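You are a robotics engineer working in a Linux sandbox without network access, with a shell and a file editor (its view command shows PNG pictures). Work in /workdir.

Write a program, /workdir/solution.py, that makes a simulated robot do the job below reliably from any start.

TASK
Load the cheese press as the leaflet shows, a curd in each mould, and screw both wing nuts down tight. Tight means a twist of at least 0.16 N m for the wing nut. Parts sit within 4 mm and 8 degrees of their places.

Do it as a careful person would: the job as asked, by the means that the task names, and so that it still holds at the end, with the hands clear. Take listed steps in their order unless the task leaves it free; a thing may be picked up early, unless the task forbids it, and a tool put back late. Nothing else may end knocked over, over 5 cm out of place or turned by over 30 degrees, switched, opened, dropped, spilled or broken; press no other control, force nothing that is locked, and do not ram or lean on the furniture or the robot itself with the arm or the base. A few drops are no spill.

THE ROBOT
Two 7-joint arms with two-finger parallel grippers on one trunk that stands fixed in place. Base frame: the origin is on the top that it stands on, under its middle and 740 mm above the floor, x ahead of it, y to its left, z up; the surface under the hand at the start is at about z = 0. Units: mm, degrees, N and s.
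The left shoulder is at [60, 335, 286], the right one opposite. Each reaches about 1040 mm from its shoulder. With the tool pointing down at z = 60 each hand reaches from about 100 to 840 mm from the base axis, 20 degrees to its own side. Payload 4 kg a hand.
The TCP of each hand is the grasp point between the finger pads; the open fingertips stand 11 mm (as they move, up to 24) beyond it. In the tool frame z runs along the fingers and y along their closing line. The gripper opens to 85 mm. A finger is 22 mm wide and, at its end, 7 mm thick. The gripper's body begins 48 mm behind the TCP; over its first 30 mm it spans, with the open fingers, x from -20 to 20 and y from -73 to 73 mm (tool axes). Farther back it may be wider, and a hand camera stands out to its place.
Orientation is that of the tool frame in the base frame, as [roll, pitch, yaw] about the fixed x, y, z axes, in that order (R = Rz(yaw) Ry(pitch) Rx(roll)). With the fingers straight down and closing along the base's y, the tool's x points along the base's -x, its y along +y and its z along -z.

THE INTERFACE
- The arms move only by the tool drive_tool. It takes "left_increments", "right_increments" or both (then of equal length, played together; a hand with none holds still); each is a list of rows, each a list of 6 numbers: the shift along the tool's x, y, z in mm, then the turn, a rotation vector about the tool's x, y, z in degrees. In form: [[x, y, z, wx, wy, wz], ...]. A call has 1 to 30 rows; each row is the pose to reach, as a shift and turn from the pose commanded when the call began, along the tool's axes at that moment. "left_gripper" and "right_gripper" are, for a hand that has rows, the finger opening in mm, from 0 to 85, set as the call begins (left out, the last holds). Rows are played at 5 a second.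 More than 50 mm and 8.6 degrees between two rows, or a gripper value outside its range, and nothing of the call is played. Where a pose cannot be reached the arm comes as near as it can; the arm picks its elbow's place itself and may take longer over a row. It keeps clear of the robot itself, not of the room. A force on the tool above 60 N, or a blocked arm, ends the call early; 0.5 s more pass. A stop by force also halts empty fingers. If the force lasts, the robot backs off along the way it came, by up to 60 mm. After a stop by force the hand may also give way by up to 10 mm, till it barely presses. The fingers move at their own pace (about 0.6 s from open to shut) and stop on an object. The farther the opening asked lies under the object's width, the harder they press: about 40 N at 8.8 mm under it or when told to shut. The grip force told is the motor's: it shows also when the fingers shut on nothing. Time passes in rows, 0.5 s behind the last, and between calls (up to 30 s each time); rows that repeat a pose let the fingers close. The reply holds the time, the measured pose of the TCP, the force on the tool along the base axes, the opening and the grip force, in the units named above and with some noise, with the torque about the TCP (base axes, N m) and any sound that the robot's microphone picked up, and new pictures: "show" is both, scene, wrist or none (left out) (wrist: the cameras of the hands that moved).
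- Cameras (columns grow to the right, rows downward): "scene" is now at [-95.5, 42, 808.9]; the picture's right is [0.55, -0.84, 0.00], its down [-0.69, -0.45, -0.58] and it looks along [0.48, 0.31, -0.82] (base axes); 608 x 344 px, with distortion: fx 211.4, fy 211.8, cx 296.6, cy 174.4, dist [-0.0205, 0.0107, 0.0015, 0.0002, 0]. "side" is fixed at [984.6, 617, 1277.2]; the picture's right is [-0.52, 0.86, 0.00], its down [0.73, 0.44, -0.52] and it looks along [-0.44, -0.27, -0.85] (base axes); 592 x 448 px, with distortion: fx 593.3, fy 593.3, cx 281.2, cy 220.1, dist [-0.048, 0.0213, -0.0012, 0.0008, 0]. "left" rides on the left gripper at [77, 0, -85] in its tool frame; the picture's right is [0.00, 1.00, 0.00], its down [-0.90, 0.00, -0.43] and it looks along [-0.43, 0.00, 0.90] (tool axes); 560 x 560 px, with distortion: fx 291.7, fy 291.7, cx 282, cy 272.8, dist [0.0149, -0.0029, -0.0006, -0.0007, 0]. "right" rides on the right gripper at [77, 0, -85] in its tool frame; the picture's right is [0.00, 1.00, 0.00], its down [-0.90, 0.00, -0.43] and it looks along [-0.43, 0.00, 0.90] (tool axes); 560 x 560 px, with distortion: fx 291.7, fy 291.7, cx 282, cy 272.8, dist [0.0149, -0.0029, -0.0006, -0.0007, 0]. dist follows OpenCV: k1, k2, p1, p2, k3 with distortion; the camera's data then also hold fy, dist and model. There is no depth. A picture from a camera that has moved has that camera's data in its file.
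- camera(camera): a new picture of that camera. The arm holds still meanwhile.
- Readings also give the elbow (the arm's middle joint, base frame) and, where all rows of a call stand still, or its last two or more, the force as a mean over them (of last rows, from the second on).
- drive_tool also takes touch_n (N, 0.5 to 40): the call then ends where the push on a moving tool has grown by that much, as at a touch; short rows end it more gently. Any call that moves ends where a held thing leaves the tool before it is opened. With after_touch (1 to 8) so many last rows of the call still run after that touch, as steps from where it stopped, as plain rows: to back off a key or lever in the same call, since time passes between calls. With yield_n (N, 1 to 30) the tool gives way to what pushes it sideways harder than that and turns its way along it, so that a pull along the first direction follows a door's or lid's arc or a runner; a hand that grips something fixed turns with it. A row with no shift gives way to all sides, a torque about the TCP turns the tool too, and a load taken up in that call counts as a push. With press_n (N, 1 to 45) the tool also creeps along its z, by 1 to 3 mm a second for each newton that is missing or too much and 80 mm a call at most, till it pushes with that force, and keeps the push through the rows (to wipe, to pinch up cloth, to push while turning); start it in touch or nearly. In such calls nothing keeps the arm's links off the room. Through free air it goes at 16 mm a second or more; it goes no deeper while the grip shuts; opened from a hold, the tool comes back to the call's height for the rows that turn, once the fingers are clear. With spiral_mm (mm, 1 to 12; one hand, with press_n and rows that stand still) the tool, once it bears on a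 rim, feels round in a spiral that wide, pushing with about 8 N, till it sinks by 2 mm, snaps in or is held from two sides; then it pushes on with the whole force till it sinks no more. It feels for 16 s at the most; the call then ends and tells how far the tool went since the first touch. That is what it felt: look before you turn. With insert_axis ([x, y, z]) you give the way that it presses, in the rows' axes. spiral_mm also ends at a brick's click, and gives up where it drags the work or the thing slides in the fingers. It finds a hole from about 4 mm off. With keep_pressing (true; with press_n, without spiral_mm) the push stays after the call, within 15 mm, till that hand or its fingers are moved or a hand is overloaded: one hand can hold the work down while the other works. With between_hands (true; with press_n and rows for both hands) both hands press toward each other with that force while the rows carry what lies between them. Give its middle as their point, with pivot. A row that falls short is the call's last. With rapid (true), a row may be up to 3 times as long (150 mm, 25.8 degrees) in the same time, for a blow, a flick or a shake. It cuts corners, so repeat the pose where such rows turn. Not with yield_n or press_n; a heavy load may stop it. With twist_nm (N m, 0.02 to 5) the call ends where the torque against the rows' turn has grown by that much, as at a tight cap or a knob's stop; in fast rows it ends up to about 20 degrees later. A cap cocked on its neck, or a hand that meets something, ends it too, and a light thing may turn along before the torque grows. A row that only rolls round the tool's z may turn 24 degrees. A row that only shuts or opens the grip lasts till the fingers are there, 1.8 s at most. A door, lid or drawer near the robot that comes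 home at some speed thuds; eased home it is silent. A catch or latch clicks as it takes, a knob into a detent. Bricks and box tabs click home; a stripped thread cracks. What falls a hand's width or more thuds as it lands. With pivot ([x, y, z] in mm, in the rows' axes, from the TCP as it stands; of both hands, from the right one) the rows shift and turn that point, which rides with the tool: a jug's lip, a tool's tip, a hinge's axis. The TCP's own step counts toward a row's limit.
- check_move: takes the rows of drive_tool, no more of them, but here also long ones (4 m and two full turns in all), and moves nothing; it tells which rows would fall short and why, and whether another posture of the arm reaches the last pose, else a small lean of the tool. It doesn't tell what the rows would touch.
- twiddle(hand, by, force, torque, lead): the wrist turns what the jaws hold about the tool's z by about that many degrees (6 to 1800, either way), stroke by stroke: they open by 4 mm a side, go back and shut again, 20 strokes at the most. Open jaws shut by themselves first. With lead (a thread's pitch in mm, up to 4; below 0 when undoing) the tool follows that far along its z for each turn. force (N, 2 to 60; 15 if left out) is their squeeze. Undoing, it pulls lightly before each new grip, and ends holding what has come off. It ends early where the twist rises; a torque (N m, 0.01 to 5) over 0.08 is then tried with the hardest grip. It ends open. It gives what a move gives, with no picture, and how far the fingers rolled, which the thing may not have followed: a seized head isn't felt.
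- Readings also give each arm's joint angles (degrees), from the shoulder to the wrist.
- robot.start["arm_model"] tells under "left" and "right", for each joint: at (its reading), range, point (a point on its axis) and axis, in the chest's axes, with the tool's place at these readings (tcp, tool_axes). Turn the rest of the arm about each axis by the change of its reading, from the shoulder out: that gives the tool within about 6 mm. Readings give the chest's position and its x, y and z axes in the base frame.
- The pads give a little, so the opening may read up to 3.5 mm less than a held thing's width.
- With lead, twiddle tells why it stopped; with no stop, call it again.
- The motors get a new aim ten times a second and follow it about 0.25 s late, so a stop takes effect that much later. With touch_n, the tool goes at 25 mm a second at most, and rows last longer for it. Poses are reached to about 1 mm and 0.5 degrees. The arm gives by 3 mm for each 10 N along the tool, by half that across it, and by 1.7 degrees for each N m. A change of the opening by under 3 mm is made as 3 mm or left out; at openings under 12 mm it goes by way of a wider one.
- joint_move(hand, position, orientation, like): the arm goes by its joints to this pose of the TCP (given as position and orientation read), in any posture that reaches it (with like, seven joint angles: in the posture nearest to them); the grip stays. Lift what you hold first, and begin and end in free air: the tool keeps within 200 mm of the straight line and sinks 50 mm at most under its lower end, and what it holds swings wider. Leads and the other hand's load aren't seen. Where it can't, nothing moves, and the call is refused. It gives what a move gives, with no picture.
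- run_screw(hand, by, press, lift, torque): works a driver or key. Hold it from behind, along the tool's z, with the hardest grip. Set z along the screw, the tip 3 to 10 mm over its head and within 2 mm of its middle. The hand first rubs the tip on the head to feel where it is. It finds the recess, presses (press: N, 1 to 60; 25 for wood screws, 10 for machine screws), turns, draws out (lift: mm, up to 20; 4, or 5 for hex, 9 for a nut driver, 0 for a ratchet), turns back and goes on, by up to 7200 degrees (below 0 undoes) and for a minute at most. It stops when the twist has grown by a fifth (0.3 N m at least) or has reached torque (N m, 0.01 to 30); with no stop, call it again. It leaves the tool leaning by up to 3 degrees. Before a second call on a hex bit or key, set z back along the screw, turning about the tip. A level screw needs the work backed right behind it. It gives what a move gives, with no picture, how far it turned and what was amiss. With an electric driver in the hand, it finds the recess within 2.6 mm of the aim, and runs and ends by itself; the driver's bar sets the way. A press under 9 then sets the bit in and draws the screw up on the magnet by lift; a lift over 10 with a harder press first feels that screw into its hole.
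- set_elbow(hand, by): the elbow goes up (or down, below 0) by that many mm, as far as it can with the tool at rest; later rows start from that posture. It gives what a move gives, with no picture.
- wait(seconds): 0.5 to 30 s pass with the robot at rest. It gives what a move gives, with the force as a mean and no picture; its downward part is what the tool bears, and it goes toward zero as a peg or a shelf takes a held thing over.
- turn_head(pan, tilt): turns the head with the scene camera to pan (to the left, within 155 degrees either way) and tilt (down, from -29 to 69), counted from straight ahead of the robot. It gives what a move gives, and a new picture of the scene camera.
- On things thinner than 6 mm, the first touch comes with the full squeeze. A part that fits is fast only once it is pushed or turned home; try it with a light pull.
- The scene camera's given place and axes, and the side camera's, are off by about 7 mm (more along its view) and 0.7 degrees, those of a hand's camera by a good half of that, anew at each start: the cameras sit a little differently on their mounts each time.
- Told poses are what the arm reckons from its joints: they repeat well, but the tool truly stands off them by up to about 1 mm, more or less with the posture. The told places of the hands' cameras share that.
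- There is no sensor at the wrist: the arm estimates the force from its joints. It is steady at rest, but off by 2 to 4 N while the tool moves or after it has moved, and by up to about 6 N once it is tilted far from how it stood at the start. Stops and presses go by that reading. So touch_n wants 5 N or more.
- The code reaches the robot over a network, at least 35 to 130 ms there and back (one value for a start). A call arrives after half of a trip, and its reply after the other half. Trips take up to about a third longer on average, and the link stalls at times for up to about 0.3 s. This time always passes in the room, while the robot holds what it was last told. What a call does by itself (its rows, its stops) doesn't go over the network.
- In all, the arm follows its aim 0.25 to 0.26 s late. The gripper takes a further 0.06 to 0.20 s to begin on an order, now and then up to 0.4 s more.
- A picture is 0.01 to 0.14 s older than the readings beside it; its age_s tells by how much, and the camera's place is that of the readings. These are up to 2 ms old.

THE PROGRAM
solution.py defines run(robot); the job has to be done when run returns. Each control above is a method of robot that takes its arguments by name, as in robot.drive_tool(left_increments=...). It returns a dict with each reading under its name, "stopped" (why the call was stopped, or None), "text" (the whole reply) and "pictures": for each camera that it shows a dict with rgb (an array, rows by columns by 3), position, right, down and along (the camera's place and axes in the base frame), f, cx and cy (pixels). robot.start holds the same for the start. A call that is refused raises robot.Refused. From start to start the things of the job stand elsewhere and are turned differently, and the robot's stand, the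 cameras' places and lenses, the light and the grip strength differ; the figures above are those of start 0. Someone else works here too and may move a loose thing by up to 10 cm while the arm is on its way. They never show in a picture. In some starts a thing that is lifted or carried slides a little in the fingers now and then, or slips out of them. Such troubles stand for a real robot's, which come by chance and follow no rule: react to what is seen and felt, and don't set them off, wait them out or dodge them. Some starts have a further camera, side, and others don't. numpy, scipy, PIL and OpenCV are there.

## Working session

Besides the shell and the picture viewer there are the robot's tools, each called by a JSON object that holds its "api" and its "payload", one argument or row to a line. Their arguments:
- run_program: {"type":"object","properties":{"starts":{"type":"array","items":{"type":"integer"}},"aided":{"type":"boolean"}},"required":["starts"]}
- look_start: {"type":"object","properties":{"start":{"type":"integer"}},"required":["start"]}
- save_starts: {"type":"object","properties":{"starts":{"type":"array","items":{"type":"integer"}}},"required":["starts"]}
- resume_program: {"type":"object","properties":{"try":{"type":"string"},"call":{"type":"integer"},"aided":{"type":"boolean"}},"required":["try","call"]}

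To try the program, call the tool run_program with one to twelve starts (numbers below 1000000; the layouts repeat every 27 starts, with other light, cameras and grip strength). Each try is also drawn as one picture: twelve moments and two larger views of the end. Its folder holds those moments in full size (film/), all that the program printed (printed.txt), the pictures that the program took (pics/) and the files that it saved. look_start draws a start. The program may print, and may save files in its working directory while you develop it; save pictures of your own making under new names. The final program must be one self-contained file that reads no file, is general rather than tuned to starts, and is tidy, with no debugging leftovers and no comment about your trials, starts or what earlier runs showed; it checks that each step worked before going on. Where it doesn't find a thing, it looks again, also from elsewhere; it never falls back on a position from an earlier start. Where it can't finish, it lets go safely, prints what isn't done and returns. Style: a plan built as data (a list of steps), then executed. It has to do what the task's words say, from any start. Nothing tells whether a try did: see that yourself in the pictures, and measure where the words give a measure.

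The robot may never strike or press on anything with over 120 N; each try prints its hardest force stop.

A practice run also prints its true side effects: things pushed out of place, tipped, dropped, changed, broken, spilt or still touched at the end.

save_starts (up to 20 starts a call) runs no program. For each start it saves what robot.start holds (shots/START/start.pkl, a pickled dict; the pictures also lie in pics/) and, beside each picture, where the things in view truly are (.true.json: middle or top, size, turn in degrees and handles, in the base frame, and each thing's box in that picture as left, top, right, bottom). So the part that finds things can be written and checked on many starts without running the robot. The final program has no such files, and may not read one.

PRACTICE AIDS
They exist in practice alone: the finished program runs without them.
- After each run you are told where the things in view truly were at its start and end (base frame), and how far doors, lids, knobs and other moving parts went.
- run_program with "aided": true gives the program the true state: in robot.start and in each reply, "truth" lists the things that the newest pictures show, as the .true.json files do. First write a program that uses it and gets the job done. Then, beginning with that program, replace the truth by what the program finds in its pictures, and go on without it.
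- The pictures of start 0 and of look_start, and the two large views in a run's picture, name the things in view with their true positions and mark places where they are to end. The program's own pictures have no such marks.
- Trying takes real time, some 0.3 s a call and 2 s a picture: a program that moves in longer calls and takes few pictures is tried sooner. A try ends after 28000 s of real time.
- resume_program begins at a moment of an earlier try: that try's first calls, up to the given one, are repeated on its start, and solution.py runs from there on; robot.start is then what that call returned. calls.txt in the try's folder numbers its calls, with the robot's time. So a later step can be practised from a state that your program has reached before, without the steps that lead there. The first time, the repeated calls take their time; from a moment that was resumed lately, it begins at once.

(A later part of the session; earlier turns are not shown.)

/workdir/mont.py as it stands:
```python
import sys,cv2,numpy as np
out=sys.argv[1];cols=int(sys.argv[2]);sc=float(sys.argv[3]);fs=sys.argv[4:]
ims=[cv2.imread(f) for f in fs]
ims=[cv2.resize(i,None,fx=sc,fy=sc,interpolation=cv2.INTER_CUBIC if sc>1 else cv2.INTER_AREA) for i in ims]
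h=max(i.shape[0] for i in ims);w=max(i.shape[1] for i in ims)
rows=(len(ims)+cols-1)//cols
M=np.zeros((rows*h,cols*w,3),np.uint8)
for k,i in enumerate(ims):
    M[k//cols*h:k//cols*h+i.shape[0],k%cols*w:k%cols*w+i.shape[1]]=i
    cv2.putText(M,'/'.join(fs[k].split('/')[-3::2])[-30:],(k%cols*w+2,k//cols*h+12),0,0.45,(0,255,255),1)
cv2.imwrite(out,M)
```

View /tmp/m.png

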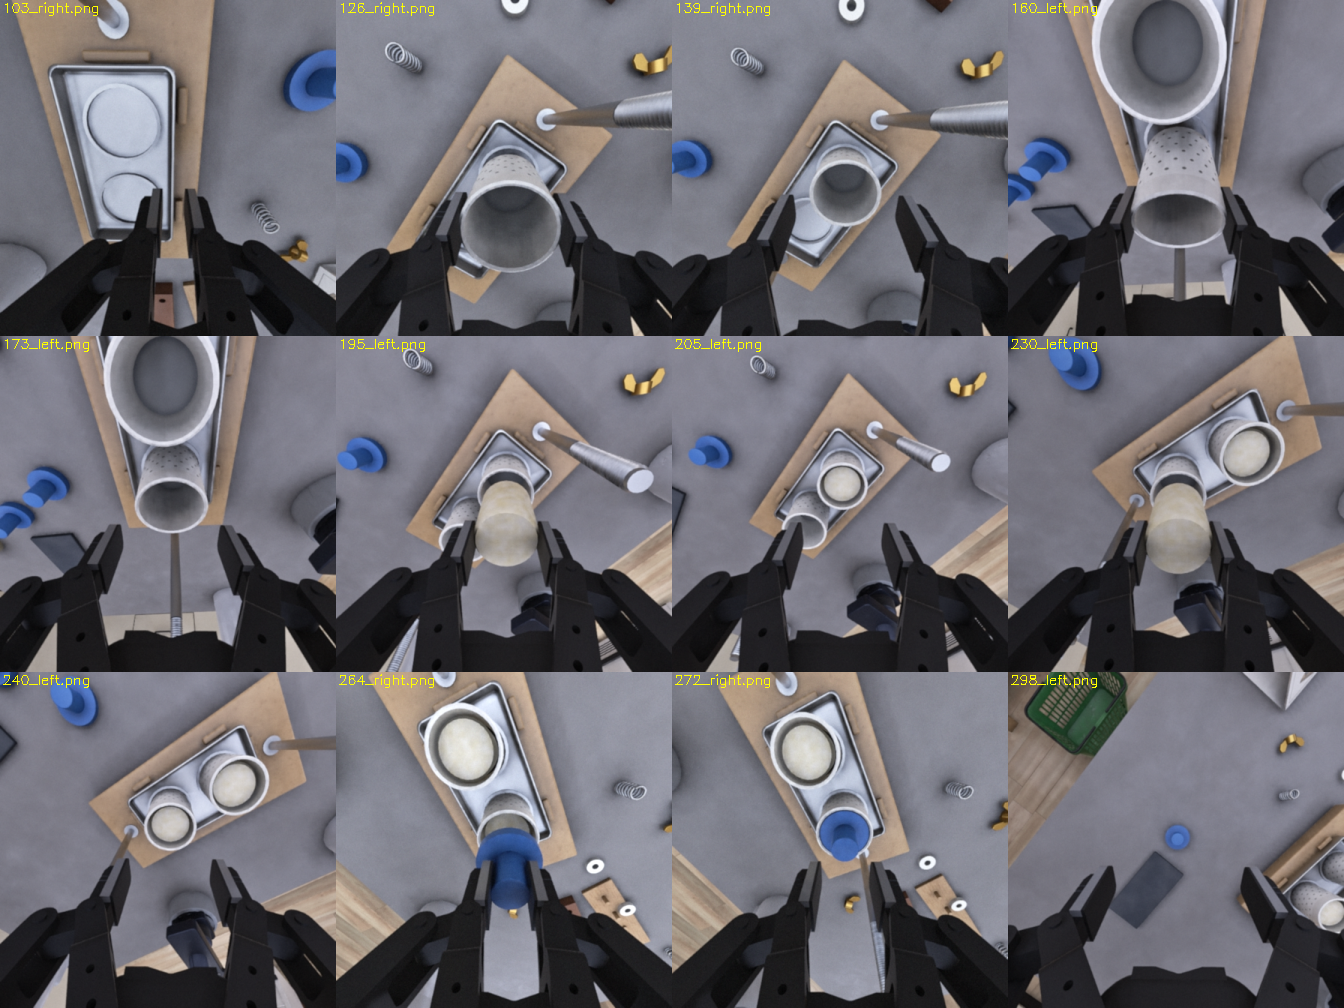

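{"api": "run_program", "payload": {
  "starts": [2057,2058,2059,2060,2061,2062,2063,2064,2065]
}}

```text
start 2057: the program ran to its end; ended at 887 s after 477 calls; force stops 0; side effects: none; picture: runs/053_start2057/film.png
truly, at the start (base frame, mm): cheese press base middle [550.0, -134.0, 109.0], turned 91.0 degrees; whey tray middle [202.0, -196.0, 10.0], turned 145.0 degrees; pressing bar middle [793.0, -164.0, 10.0], turned 7.0 degrees; cheese mould middle [17.0, 112.0, 35.0], turned -110.0 degrees; fresh curd middle [253.0, 108.0, 35.0], turned 131.0 degrees; cheese follower middle [422.0, 0.0, 22.0], turned -22.0 degrees; coil spring middle [396.0, -168.0, 20.0], turned 105.0 degrees; thick washer middle [698.0, -26.0, 12.0], turned -54.0 degrees; cheese mould middle [128.0, 19.0, 35.0], turned 28.0 degrees; fresh curd middle [438.0, 257.0, 27.0], turned -38.0 degrees; cheese follower middle [492.0, 150.0, 22.0], turned 129.0 degrees; coil spring middle [784.0, -95.0, 20.0], turned 9.0 degrees; thick washer middle [708.0, -261.0, 4.0], turned -103.0 degrees; wing nut middle [796.0, 20.0, 10.0], turned 8.0 degrees; wing nut middle [994.0, -93.0, 10.0], turned -88.0 degrees; slate board middle [201.0, 123.0, 4.0], turned -4.0 degrees
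truly, at the end (base frame, mm): cheese press base middle [552.0, -135.0, 109.0], turned 92.0 degrees; whey tray middle [552.0, -135.0, 45.0], turned -88.0 degrees; pressing bar middle [547.0, -121.0, 183.0], turned 93.0 degrees; cheese mould middle [553.0, -174.0, 74.0], turned 5.0 degrees; fresh curd middle [549.0, -95.0, 70.0], turned 86.0 degrees; cheese follower middle [550.0, -95.0, 119.0], turned -37.0 degrees; coil spring middle [396.0, -168.0, 20.0], turned 105.0 degrees; thick washer middle [698.0, -26.0, 12.0], turned -54.0 degrees; cheese mould middle [550.0, -95.0, 74.0], turned -22.0 degrees; fresh curd middle [552.0, -175.0, 70.0], turned -78.0 degrees; cheese follower middle [553.0, -174.0, 119.0], turned 104.0 degrees; coil spring middle [784.0, -95.0, 20.0], turned 9.0 degrees; thick washer middle [708.0, -261.0, 4.0], turned -103.0 degrees; wing nut middle [796.0, 20.0, 10.0], turned 8.0 degrees; wing nut middle [994.0, -93.0, 10.0], turned -88.0 degrees
fit the second curd: it slipped out of the fingers
Stopped: the pressing bar was not found. Not done: fit the bar, fit the first spring, fit the second spring, fit the first washer, fit the second washer, fit the first wing nut, tighten the first wing nut, fit the second wing nut, tighten the second wing nut.

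start 2058: the program ran to its end; ended at 1179 s after 694 calls; force stops 0; side effects: none; picture: runs/053_start2058/film.png
truly, at the start (base frame, mm): cheese press base middle [318.0, -13.0, 109.0], turned -91.0 degrees; whey tray middle [282.0, 394.0, 10.0], turned -95.0 degrees; pressing bar middle [150.0, -352.0, 10.0], turned 89.0 degrees; cheese mould middle [584.0, 213.0, 35.0], turned 169.0 degrees; fresh curd middle [540.0, 79.0, 27.0], turned -25.0 degrees; cheese follower middle [406.0, 303.0, 22.0], turned -34.0 degrees; coil spring middle [218.0, -467.0, 20.0], turned 77.0 degrees; thick washer middle [340.0, -311.0, 12.0], turned 174.0 degrees; cheese mould middle [200.0, 188.0, 35.0], turned 10.0 degrees; fresh curd middle [446.0, 448.0, 27.0], turned 3.0 degrees; cheese follower middle [457.0, -11.0, 22.0], turned 33.0 degrees; coil spring middle [156.0, -169.0, 20.0], turned 113.0 degrees; thick washer middle [224.0, -184.0, 4.0], turned 159.0 degrees; wing nut middle [507.0, -81.0, 10.0], turned -177.0 degrees; wing nut middle [479.0, -158.0, 10.0], turned 145.0 degrees; slate board middle [495.0, 253.0, 4.0], turned -92.0 degrees
truly, at the end (base frame, mm): cheese press base middle [318.0, -11.0, 109.0], turned -92.0 degrees; whey tray middle [318.0, -12.0, 45.0], turned -92.0 degrees; pressing bar middle [319.0, -11.0, 151.0], turned 88.0 degrees; cheese mould middle [316.0, -53.0, 74.0], turned 127.0 degrees; fresh curd middle [316.0, -55.0, 70.0], turned -18.0 degrees; cheese follower middle [319.0, 27.0, 119.0], turned -39.0 degrees; coil spring middle [322.0, 101.0, 181.0], turned -96.0 degrees; thick washer middle [322.0, 102.0, 205.0], turned -138.0 degrees; cheese mould middle [319.0, 27.0, 74.0], turned -9.0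 degrees; fresh curd middle [319.0, 25.0, 70.0], turned -64.0 degrees; cheese follower middle [316.0, -53.0, 119.0], turned 39.0 degrees; coil spring middle [315.0, -122.0, 181.0], turned 154.0 degrees; thick washer middle [315.0, -123.0, 205.0], turned -141.0 degrees; wing nut middle [314.0, -123.0, 221.0], turned 102.0 degrees; wing nut middle [322.0, 101.0, 221.0], turned 117.0 degrees; leaflet middle [546.0, -445.0, 133.0], turned -95.0 degrees
The press is loaded and both wing nuts are tight.

start 2059: the program ran to its end; ended at 1174 s after 719 calls; force stops 0; side effects: none; picture: runs/053_start2059/film.png
truly, at the start (base frame, mm): cheese press base middle [552.0, -160.0, 109.0], turned -164.0 degrees; whey tray middle [182.0, -161.0, 10.0], turned 64.0 degrees; pressing bar middle [804.0, -233.0, 10.0], turned 74.0 degrees; cheese mould middle [86.0, 144.0, 35.0], turned 148.0 degrees; fresh curd middle [377.0, 29.0, 27.0], turned 106.0 degrees; cheese follower middle [366.0, 276.0, 22.0], turned 116.0 degrees; coil spring middle [554.0, 119.0, 20.0], turned -32.0 degrees; thick washer middle [885.0, 83.0, 4.0], turned 2.0 degrees; cheese mould middle [219.0, 43.0, 35.0], turned -128.0 degrees; fresh curd middle [275.0, 330.0, 27.0], turned 164.0 degrees; cheese follower middle [472.0, 64.0, 22.0], turned 85.0 degrees; coil spring middle [521.0, 197.0, 20.0], turned 83.0 degrees; thick washer middle [619.0, 25.0, 4.0], turned -51.0 degrees; wing nut middle [771.0, 127.0, 10.0], turned -19.0 degrees; wing nut middle [781.0, 70.0, 10.0], turned 1.0 degrees; slate board middle [231.0, 146.0, 4.0], turned -2.0 degrees
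truly, at the end (base frame, mm): cheese press base middle [556.0, -161.0, 109.0], turned -165.0 degrees; whey tray middle [556.0, -161.0, 45.0], turned -165.0 degrees; pressing bar middle [555.0, -161.0, 151.0], turned 15.0 degrees; cheese mould middle [518.0, -172.0, 74.0], turned 125.0 degrees; fresh curd middle [597.0, -151.0, 70.0], turned 89.0 degrees; cheese follower middle [518.0, -172.0, 119.0], turned 72.0 degrees; coil spring middle [447.0, -190.0, 181.0], turned -52.0 degrees; thick washer middle [664.0, -133.0, 205.0], turned 1.0 degrees; cheese mould middle [596.0, -151.0, 74.0], turned -174.0 degrees; fresh curd middle [519.0, -171.0, 70.0], turned 104.0 degrees; cheese follower middle [596.0, -151.0, 119.0], turned 58.0 degrees; coil spring middle [664.0, -132.0, 181.0], turned 58.0 degrees; thick washer middle [448.0, -190.0, 205.0], turned -65.0 degrees; wing nut middle [447.0, -190.0, 221.0], turned 93.0 degrees; wing nut middle [664.0, -132.0, 221.0], turned 72.0 degrees
fit the first curd: the curd is not where it was
The press is loaded and both wing nuts are tight.

start 2060: the program ran to its end; ended at 1175 s after 698 calls; force stops 0; side effects: none; picture: runs/053_start2060/film.png
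truly, at the start (base frame, mm): cheese press base middle [292.0, 203.0, 109.0], turned -96.0 degrees; whey tray middle [220.0, 533.0, 10.0], turned 9.0 degrees; pressing bar middle [208.0, -101.0, 10.0], turned -90.0 degrees; cheese mould middle [624.0, 488.0, 35.0], turned 84.0 degrees; fresh curd middle [453.0, 273.0, 27.0], turned 155.0 degrees; cheese follower middle [575.0, 247.0, 22.0], turned 58.0 degrees; coil spring middle [340.0, -272.0, 20.0], turned 164.0 degrees; thick washer middle [401.0, -241.0, 4.0], turned -29.0 degrees; cheese mould middle [506.0, 673.0, 35.0], turned -72.0 degrees; fresh curd middle [429.0, 190.0, 27.0], turned -101.0 degrees; cheese follower middle [383.0, 417.0, 22.0], turned -85.0 degrees; coil spring middle [59.0, 92.0, 20.0], turned 49.0 degrees; thick washer middle [85.0, 202.0, 4.0], turned 114.0 degrees; wing nut middle [155.0, 177.0, 10.0], turned -59.0 degrees; wing nut middle [373.0, -158.0, 10.0], turned 121.0 degrees; slate board middle [496.0, 494.0, 4.0], turned -95.0 degrees
truly, at the end (base frame, mm): cheese press base middle [294.0, 203.0, 109.0], turned -96.0 degrees; whey tray middle [295.0, 204.0, 45.0], turned -96.0 degrees; pressing bar middle [294.0, 204.0, 151.0], turned -96.0 degrees; cheese mould middle [300.0, 244.0, 74.0], turned 47.0 degrees; fresh curd middle [292.0, 165.0, 70.0], turned 133.0 degrees; cheese follower middle [300.0, 244.0, 119.0], turned 47.0 degrees; coil spring middle [282.0, 93.0, 181.0], turned 177.0 degrees; thick washer middle [282.0, 93.0, 205.0], turned -12.0 degrees; cheese mould middle [291.0, 165.0, 74.0], turned -143.0 degrees; fresh curd middle [301.0, 245.0, 70.0], turned -89.0 degrees; cheese follower middle [291.0, 165.0, 119.0], turned -160.0 degrees; coil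 spring middle [305.0, 315.0, 181.0], turned -39.0 degrees; thick washer middle [306.0, 316.0, 205.0], turned 87.0 degrees; wing nut middle [306.0, 315.0, 221.0], turned 52.0 degrees; wing nut middle [282.0, 92.0, 221.0], turned 17.0 degrees; slate board middle [496.0, 494.0, 4.0], turned -95.0 degrees
The press is loaded and both wing nuts are tight.

start 2061: the program ran to its end; ended at 1365 s after 768 calls; force stops 0; side effects: none; picture: runs/053_start2061/film.png
truly, at the start (base frame, mm): cheese press base middle [261.0, -180.0, 109.0], turned -93.0 degrees; whey tray middle [214.0, 102.0, 10.0], turned 102.0 degrees; pressing bar middle [355.0, -496.0, 10.0], turned -78.0 degrees; cheese mould middle [173.0, 306.0, 35.0], turned 170.0 degrees; fresh curd middle [526.0, 261.0, 35.0], turned -170.0 degrees; cheese follower middle [532.0, 42.0, 22.0], turned -2.0 degrees; coil spring middle [413.0, -129.0, 20.0], turned -16.0 degrees; thick washer middle [609.0, -525.0, 4.0], turned -94.0 degrees; cheese mould middle [386.0, 207.0, 35.0], turned -108.0 degrees; fresh curd middle [323.0, 368.0, 27.0], turned -141.0 degrees; cheese follower middle [491.0, -62.0, 22.0], turned -76.0 degrees; coil spring middle [542.0, -597.0, 20.0], turned -157.0 degrees; thick washer middle [499.0, -535.0, 9.0], turned 95.0 degrees; wing nut middle [213.0, -426.0, 10.0], turned 144.0 degrees; wing nut middle [518.0, -291.0, 10.0], turned -141.0 degrees; peg board middle [446.0, -437.0, 12.0], turned -81.0 degrees
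truly, at the end (base frame, mm): cheese press base middle [263.0, -180.0, 109.0], turned -93.0 degrees; whey tray middle [264.0, -180.0, 45.0], turned 87.0 degrees; pressing bar middle [264.0, -181.0, 151.0], turned 87.0 degrees; cheese mould middle [266.0, -140.0, 74.0], turned 135.0 degrees; fresh curd middle [263.0, -221.0, 70.0], turned 127.0 degrees; cheese follower middle [266.0, -140.0, 119.0], turned 2.0 degrees; coil spring middle [258.0, -292.0, 181.0], turned -39.0 degrees; thick washer middle [257.0, -292.0, 205.0], turned -63.0 degrees; cheese mould middle [262.0, -220.0, 74.0], turned -142.0 degrees; fresh curd middle [267.0, -140.0, 70.0], turned 140.0 degrees; cheese follower middle [262.0, -220.0, 119.0], turned -105.0 degrees; coil spring middle [270.0, -68.0, 181.0], turned -69.0 degrees; thick washer middle [269.0, -68.0, 205.0], turned 164.0 degrees; wing nut middle [269.0, -68.0, 221.0], turned -50.0 degrees; wing nut middle [257.0, -292.0, 221.0], turned -100.0 degrees; peg board middle [446.0, -437.0, 12.0], turned -81.0 degrees
fit the bar: it does not sit at its place
The press is loaded and both wing nuts are tight.

start 2062: the program ran to its end; ended at 1279 s after 745 calls; force stops 0; side effects: none; picture: runs/053_start2062/film.png
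truly, at the start (base frame, mm): cheese press base middle [326.0, -154.0, 109.0], turned -76.0 degrees; whey tray middle [161.0, 142.0, 10.0], turned 33.0 degrees; pressing bar middle [224.0, -598.0, 10.0], turned 69.0 degrees; cheese mould middle [381.0, 167.0, 35.0], turned -79.0 degrees; fresh curd middle [598.0, 146.0, 27.0], turned 0.0 degrees; cheese follower middle [352.0, 78.0, 22.0], turned -63.0 degrees; coil spring middle [503.0, -24.0, 20.0], turned 134.0 degrees; thick washer middle [182.0, -329.0, 4.0], turned 13.0 degrees; cheese mould middle [111.0, -111.0, 35.0], turned -20.0 degrees; fresh curd middle [482.0, -111.0, 27.0], turned -167.0 degrees; cheese follower middle [616.0, -21.0, 22.0], turned -74.0 degrees; coil spring middle [386.0, -538.0, 28.0], turned 140.0 degrees; thick washer middle [453.0, -359.0, 4.0], turned 151.0 degrees; wing nut middle [447.0, -575.0, 10.0], turned 79.0 degrees; wing nut middle [384.0, -657.0, 10.0], turned 58.0 degrees; slate board middle [475.0, 108.0, 4.0], turned -89.0 degrees
truly, at the end (base frame, mm): cheese press base middle [326.0, -155.0, 109.0], turned -76.0 degrees; whey tray middle [325.0, -155.0, 45.0], turned 105.0 degrees; pressing bar middle [327.0, -154.0, 151.0], turned 104.0 degrees; cheese mould middle [316.0, -115.0, 74.0], turned -99.0 degrees; fresh curd middle [316.0, -114.0, 70.0], turned -45.0 degrees; cheese follower middle [336.0, -193.0, 119.0], turned -90.0 degrees; coil spring middle [352.0, -262.0, 181.0], turned 107.0 degrees; thick washer middle [298.0, -45.0, 205.0], turned 41.0 degrees; cheese mould middle [336.0, -193.0, 74.0], turned 3.0 degrees; fresh curd middle [336.0, -193.0, 70.0], turned -167.0 degrees; cheese follower middle [316.0, -115.0, 119.0], turned -101.0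 degrees; coil spring middle [297.0, -45.0, 181.0], turned -130.0 degrees; thick washer middle [353.0, -262.0, 205.0], turned 165.0 degrees; wing nut middle [298.0, -46.0, 221.0], turned -63.0 degrees; wing nut middle [353.0, -263.0, 221.0], turned -102.0 degrees; peg board middle [358.0, -456.0, 12.0], turned -81.0 degrees
fit the first mould: the mould is not where it was
The press is loaded and both wing nuts are tight.

start 2063: the program ran to its end; ended at 1111 s after 690 calls; force stops 0; side effects: none; picture: runs/053_start2063/film.png
truly, at the start (base frame, mm): cheese press base middle [525.0, -132.0, 109.0], turned -108.0 degrees; whey tray middle [246.0, -74.0, 10.0], turned -13.0 degrees; pressing bar middle [815.0, -207.0, 10.0], turned -16.0 degrees; cheese mould middle [45.0, 133.0, 35.0], turned 28.0 degrees; fresh curd middle [535.0, 99.0, 27.0], turned 170.0 degrees; cheese follower middle [247.0, 44.0, 22.0], turned 163.0 degrees; coil spring middle [666.0, -21.0, 20.0], turned -45.0 degrees; thick washer middle [761.0, -104.0, 12.0], turned 29.0 degrees; cheese mould middle [86.0, -49.0, 35.0], turned -9.0 degrees; fresh curd middle [312.0, -262.0, 27.0], turned -74.0 degrees; cheese follower middle [457.0, 115.0, 22.0], turned 37.0 degrees; coil spring middle [813.0, 1.0, 20.0], turned 48.0 degrees; thick washer middle [652.0, -241.0, 4.0], turned 137.0 degrees; wing nut middle [786.0, -338.0, 10.0], turned -178.0 degrees; wing nut middle [957.0, -110.0, 10.0], turned 103.0 degrees; slate board middle [240.0, 135.0, 4.0], turned -12.0 degrees
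truly, at the end (base frame, mm): cheese press base middle [526.0, -132.0, 109.0], turned -110.0 degrees; whey tray middle [528.0, -131.0, 45.0], turned -110.0 degrees; pressing bar middle [527.0, -132.0, 151.0], turned 70.0 degrees; cheese mould middle [541.0, -94.0, 74.0], turned -35.0 degrees; fresh curd middle [540.0, -95.0, 70.0], turned 152.0 degrees; cheese follower middle [541.0, -94.0, 119.0], turned 127.0 degrees; coil spring middle [490.0, -237.0, 181.0], turned -55.0 degrees; thick washer middle [563.0, -26.0, 205.0], turned 57.0 degrees; cheese mould middle [515.0, -170.0, 74.0], turned 95.0 degrees; fresh curd middle [516.0, -171.0, 70.0], turned -61.0 degrees; cheese follower middle [515.0, -170.0, 119.0], turned 7.0 degrees; coil spring middle [564.0, -26.0, 181.0], turned 58.0 degrees; thick washer middle [488.0, -238.0, 205.0], turned 144.0 degrees; wing nut middle [489.0, -237.0, 221.0], turned -95.0 degrees; wing nut middle [564.0, -26.0, 221.0], turned -86.0 degrees
The press is loaded and both wing nuts are tight.

start 2064: the program ran to its end; ended at 1327 s after 767 calls; force stops 0; side effects: none; picture: runs/053_start2064/film.png
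truly, at the start (base frame, mm): cheese press base middle [309.0, 162.0, 109.0], turned -107.0 degrees; whey tray middle [282.0, 474.0, 10.0], turned 2.0 degrees; pressing bar middle [77.0, -137.0, 10.0], turned 81.0 degrees; cheese mould middle [485.0, 599.0, 35.0], turned 174.0 degrees; fresh curd middle [592.0, 549.0, 27.0], turned 59.0 degrees; cheese follower middle [493.0, 212.0, 22.0], turned -156.0 degrees; coil spring middle [479.0, 119.0, 20.0], turned -138.0 degrees; thick washer middle [131.0, 121.0, 4.0], turned -173.0 degrees; cheese mould middle [363.0, 639.0, 35.0], turned -131.0 degrees; fresh curd middle [630.0, 333.0, 27.0], turned -84.0 degrees; cheese follower middle [592.0, 240.0, 22.0], turned -4.0 degrees; coil spring middle [169.0, -92.0, 28.0], turned 147.0 degrees; thick washer middle [308.0, -223.0, 4.0], turned 28.0 degrees; wing nut middle [404.0, -15.0, 10.0], turned 72.0 degrees; wing nut middle [341.0, -151.0, 10.0], turned 86.0 degrees; slate board middle [518.0, 420.0, 4.0], turned -103.0 degrees
truly, at the end (base frame, mm): cheese press base middle [308.0, 162.0, 109.0], turned -108.0 degrees; whey tray middle [309.0, 162.0, 45.0], turned -108.0 degrees; pressing bar middle [309.0, 163.0, 151.0], turned 73.0 degrees; cheese mould middle [321.0, 200.0, 74.0], turned 114.0 degrees; fresh curd middle [298.0, 125.0, 70.0], turned -2.0 degrees; cheese follower middle [321.0, 200.0, 119.0], turned -170.0 degrees; coil spring middle [274.0, 56.0, 181.0], turned -128.0 degrees; thick washer middle [275.0, 56.0, 205.0], turned 164.0 degrees; cheese mould middle [297.0, 125.0, 74.0], turned 141.0 degrees; fresh curd middle [321.0, 200.0, 70.0], turned -122.0 degrees; cheese follower middle [297.0, 125.0, 119.0], turned -36.0 degrees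; coil spring middle [343.0, 268.0, 181.0], turned -140.0 degrees; thick washer middle [343.0, 268.0, 205.0], turned 83.0 degrees; wing nut middle [274.0, 55.0, 221.0], turned -55.0 degrees; wing nut middle [342.0, 269.0, 221.0], turned -125.0 degrees; slate board middle [518.0, 420.0, 4.0], turned -103.0 degrees
fit the second follower: the follower is not where it was
fit the first wing nut: stopped in row 5 (left hand): the held thing left the tool; the commanded pose is now the measured one
The press is loaded and both wing nuts are tight.

start 2065: the program ran to its end; ended at 1138 s after 671 calls; force stops 0; side effects: none; picture: runs/053_start2065/film.png
truly, at the start (base frame, mm): cheese press base middle [317.0, 182.0, 109.0], turned -87.0 degrees; whey tray middle [145.0, 515.0, 10.0], turned 164.0 degrees; pressing bar middle [273.0, -132.0, 10.0], turned -88.0 degrees; cheese mould middle [360.0, 522.0, 35.0], turned -93.0 degrees; fresh curd middle [471.0, 214.0, 27.0], turned -26.0 degrees; cheese follower middle [213.0, 394.0, 22.0], turned -131.0 degrees; coil spring middle [452.0, 125.0, 20.0], turned -38.0 degrees; thick washer middle [469.0, -195.0, 4.0], turned 97.0 degrees; cheese mould middle [508.0, 331.0, 35.0], turned -136.0 degrees; fresh curd middle [359.0, 403.0, 27.0], turned 48.0 degrees; cheese follower middle [156.0, 99.0, 22.0], turned -72.0 degrees; coil spring middle [455.0, 69.0, 20.0], turned -66.0 degrees; thick washer middle [192.0, -124.0, 4.0], turned 27.0 degrees; wing nut middle [84.0, -10.0, 10.0], turned 95.0 degrees; wing nut middle [422.0, -144.0, 10.0], turned -5.0 degrees; peg board middle [341.0, -131.0, 12.0], turned -88.0 degrees
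truly, at the end (base frame, mm): cheese press base middle [318.0, 182.0, 109.0], turned -87.0 degrees; whey tray middle [318.0, 183.0, 45.0], turned 93.0 degrees; pressing bar middle [318.0, 183.0, 151.0], turned -87.0 degrees; cheese mould middle [316.0, 223.0, 74.0], turned -165.0 degrees; fresh curd middle [322.0, 143.0, 70.0], turned -47.0 degrees; cheese follower middle [316.0, 223.0, 119.0], turned -151.0 degrees; coil spring middle [314.0, 293.0, 181.0], turned -16.0 degrees; thick washer middle [312.0, 294.0, 205.0], turned 153.0 degrees; cheese mould middle [321.0, 143.0, 74.0], turned -167.0 degrees; fresh curd middle [316.0, 222.0, 70.0], turned 6.0 degrees; cheese follower middle [321.0, 143.0, 119.0], turned -101.0 degrees; coil spring middle [323.0, 69.0, 181.0], turned -93.0 degrees; thick washer middle [323.0, 70.0, 205.0], turned 57.0 degrees; wing nut middle [313.0, 294.0, 221.0], turned -104.0 degrees; wing nut middle [323.0, 70.0, 221.0], turned -154.0 degrees; slate board middle [464.0, 478.0, 4.0], turned -88.0 degrees
fit the second washer: the washer is not where it was
The press is loaded and both wing nuts are tight.
```

View /workdir/runs/053_start2057/film.png

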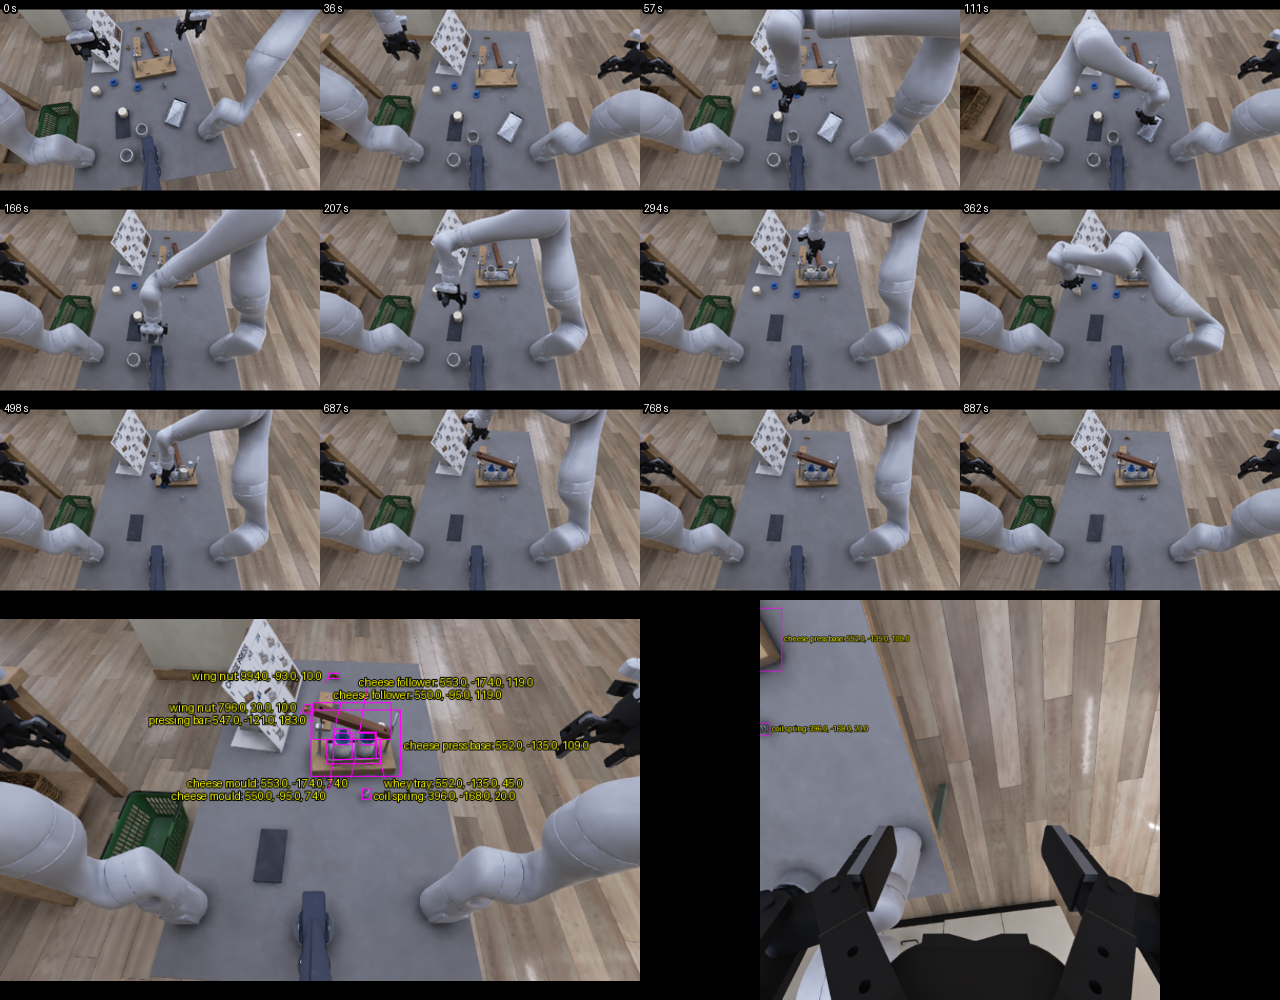

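```bash
cd /workdir; ls; cat build.sh; ls src src_052; ls runs/053_start2057/pics/*.png | xargs -n1 basename | tr '\n' ' '; echo; grep -n "^def \|^class \|^    def " solution.py | wc -l
```

```text
bm.py
bs.py
build.sh
cal1.py
cam.py
cc.py
cg.py
crops.py
cu.py
dbg1.py
dbg2.py
dev.py
drop.py
drop2.py
drop3.py
e1.py
ed.py
ex.py
exlib.py
exp1.py
exp2.py
exp3.py
exp4.py
exp5.py
final_048.py
final_052.py
force.py
fw.py
gl.py
gl2.py
gp.py
hook.py
ih.py
ih2.py
ih3.py
inject.py
ins.py
lay.py
lay2.py
lg.sh
mo.py
mont.py
mv.py
off.py
ok.py
par.sh
pics
resume.py
rf.py
runs
shots
sl.py
solution.py
src
src_039
src_048
src_052
src_old22
st.py
start0
stat1.py
stat2.py
sv.py
t109.py
t141.py
t2.py
t2020.py
t3.py
t_survey.py
tcu.py
tp1.py
tp2.py
tp3.py
tr.py
tse.py
tsp.py
tsp2.py
tsp3.py
tsp4.py
tv1.py
tv2.py
tv3.py
tv4.py
tv5.py
tv6.py
tv7.py
tv8.py
tz.py
ud.py
v
#!/bin/sh
# build.sh [extra files]: concatenates the sources into solution.py
cd /workdir && cat src/*.py "$@" > solution.py
src:
a_head.py
b_arm.py
c_shapes.py
d_vision.py
e_scene.py
f_plan.py
g_bench.py
h_job.py

src_052:
a_head.py
b_arm.py
c_shapes.py
d_vision.py
e_scene.py
f_plan.py
g_bench.py
h_job.py
000_left.png 000_right.png 000_scene.png 000_side.png 007_scene.png 009_left.png 013_left.png 016_left.png 018_left.png 021_left.png 026_right.png 028_right.png 031_right.png 033_right.png 036_right.png 038_right.png 041_right.png 043_right.png 046_right.png 048_right.png 051_right.png 059_left.png 061_left.png 077_left.png 079_left.png 087_left.png 100_right.png 102_right.png 118_right.png 131_right.png 137_right.png 139_right.png 154_right.png 166_right.png 171_right.png 173_right.png 187_right.png 197_right.png 201_right.png 203_right.png 276_right.png 281_right.png 284_right.png 286_right.png 304_right.png 312_right.png 320_right.png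 322_right.png 333_right.png 343_right.png 347_right.png 349_right.png 361_right.png 370_right.png 374_right.png 376_right.png 389_right.png 397_right.png 403_right.png 408_right.png 414_right.png 419_right.png 425_right.png 428_right.png 432_right.png 435_right.png 438_right.png 446_right.png 449_right.png 453_right.png 456_right.png 459_right.png 462_right.png 468_left.png 471_left.png 473_left.png 475_left.png 477_left.png 481_right.png 483_right.png 485_right.png 487_right.png 490_right.png 492_right.png 494_right.png 496_right.png 498_right.png 500_right.png 502_right.png 507_left.png 509_left.png 513_right.png 515_right.png 517_right.png 519_right.png 521_right.png 523_right.png 525_right.png 
238
```

```bash
cd /workdir/runs/053_start2057/pics && python3 /workdir/mont.py /tmp/m.png 3 0.8 374_right.png 376_right.png 389_right.png 397_right.png 403_right.png 408_right.png; sed -n 372,410p ../calls.txt | tr '\n' ';'
```

```text
372 601.6 s drive_tool;373 608.2 s drive_tool;374 610.8 s drive_tool;375 610.8 s camera;376 612.0 s drive_tool;377 617.1 s drive_tool;378 623.7 s drive_tool;379 626.3 s drive_tool;380 626.4 s camera;381 626.6 s check_move;382 628.6 s drive_tool;383 628.7 s camera;384 628.8 s check_move;385 631.8 s drive_tool;386 634.5 s drive_tool;387 634.6 s camera;388 635.3 s check_move;389 636.7 s drive_tool;390 636.8 s camera;391 636.8 s check_move;392 639.4 s drive_tool;393 639.5 s camera;394 642.9 s drive_tool;395 646.3 s drive_tool;396 649.6 s joint_move;397 649.7 s check_move;398 653.2 s drive_tool;399 656.6 s drive_tool;400 656.7 s camera;401 680.9 s check_move;402 683.4 s drive_tool;403 683.5 s camera;404 683.6 s check_move;405 686.6 s drive_tool;406 686.7 s camera;407 686.8 s check_move;408 689.2 s drive_tool;409 689.3 s camera;410 689.4 s check_move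;
```

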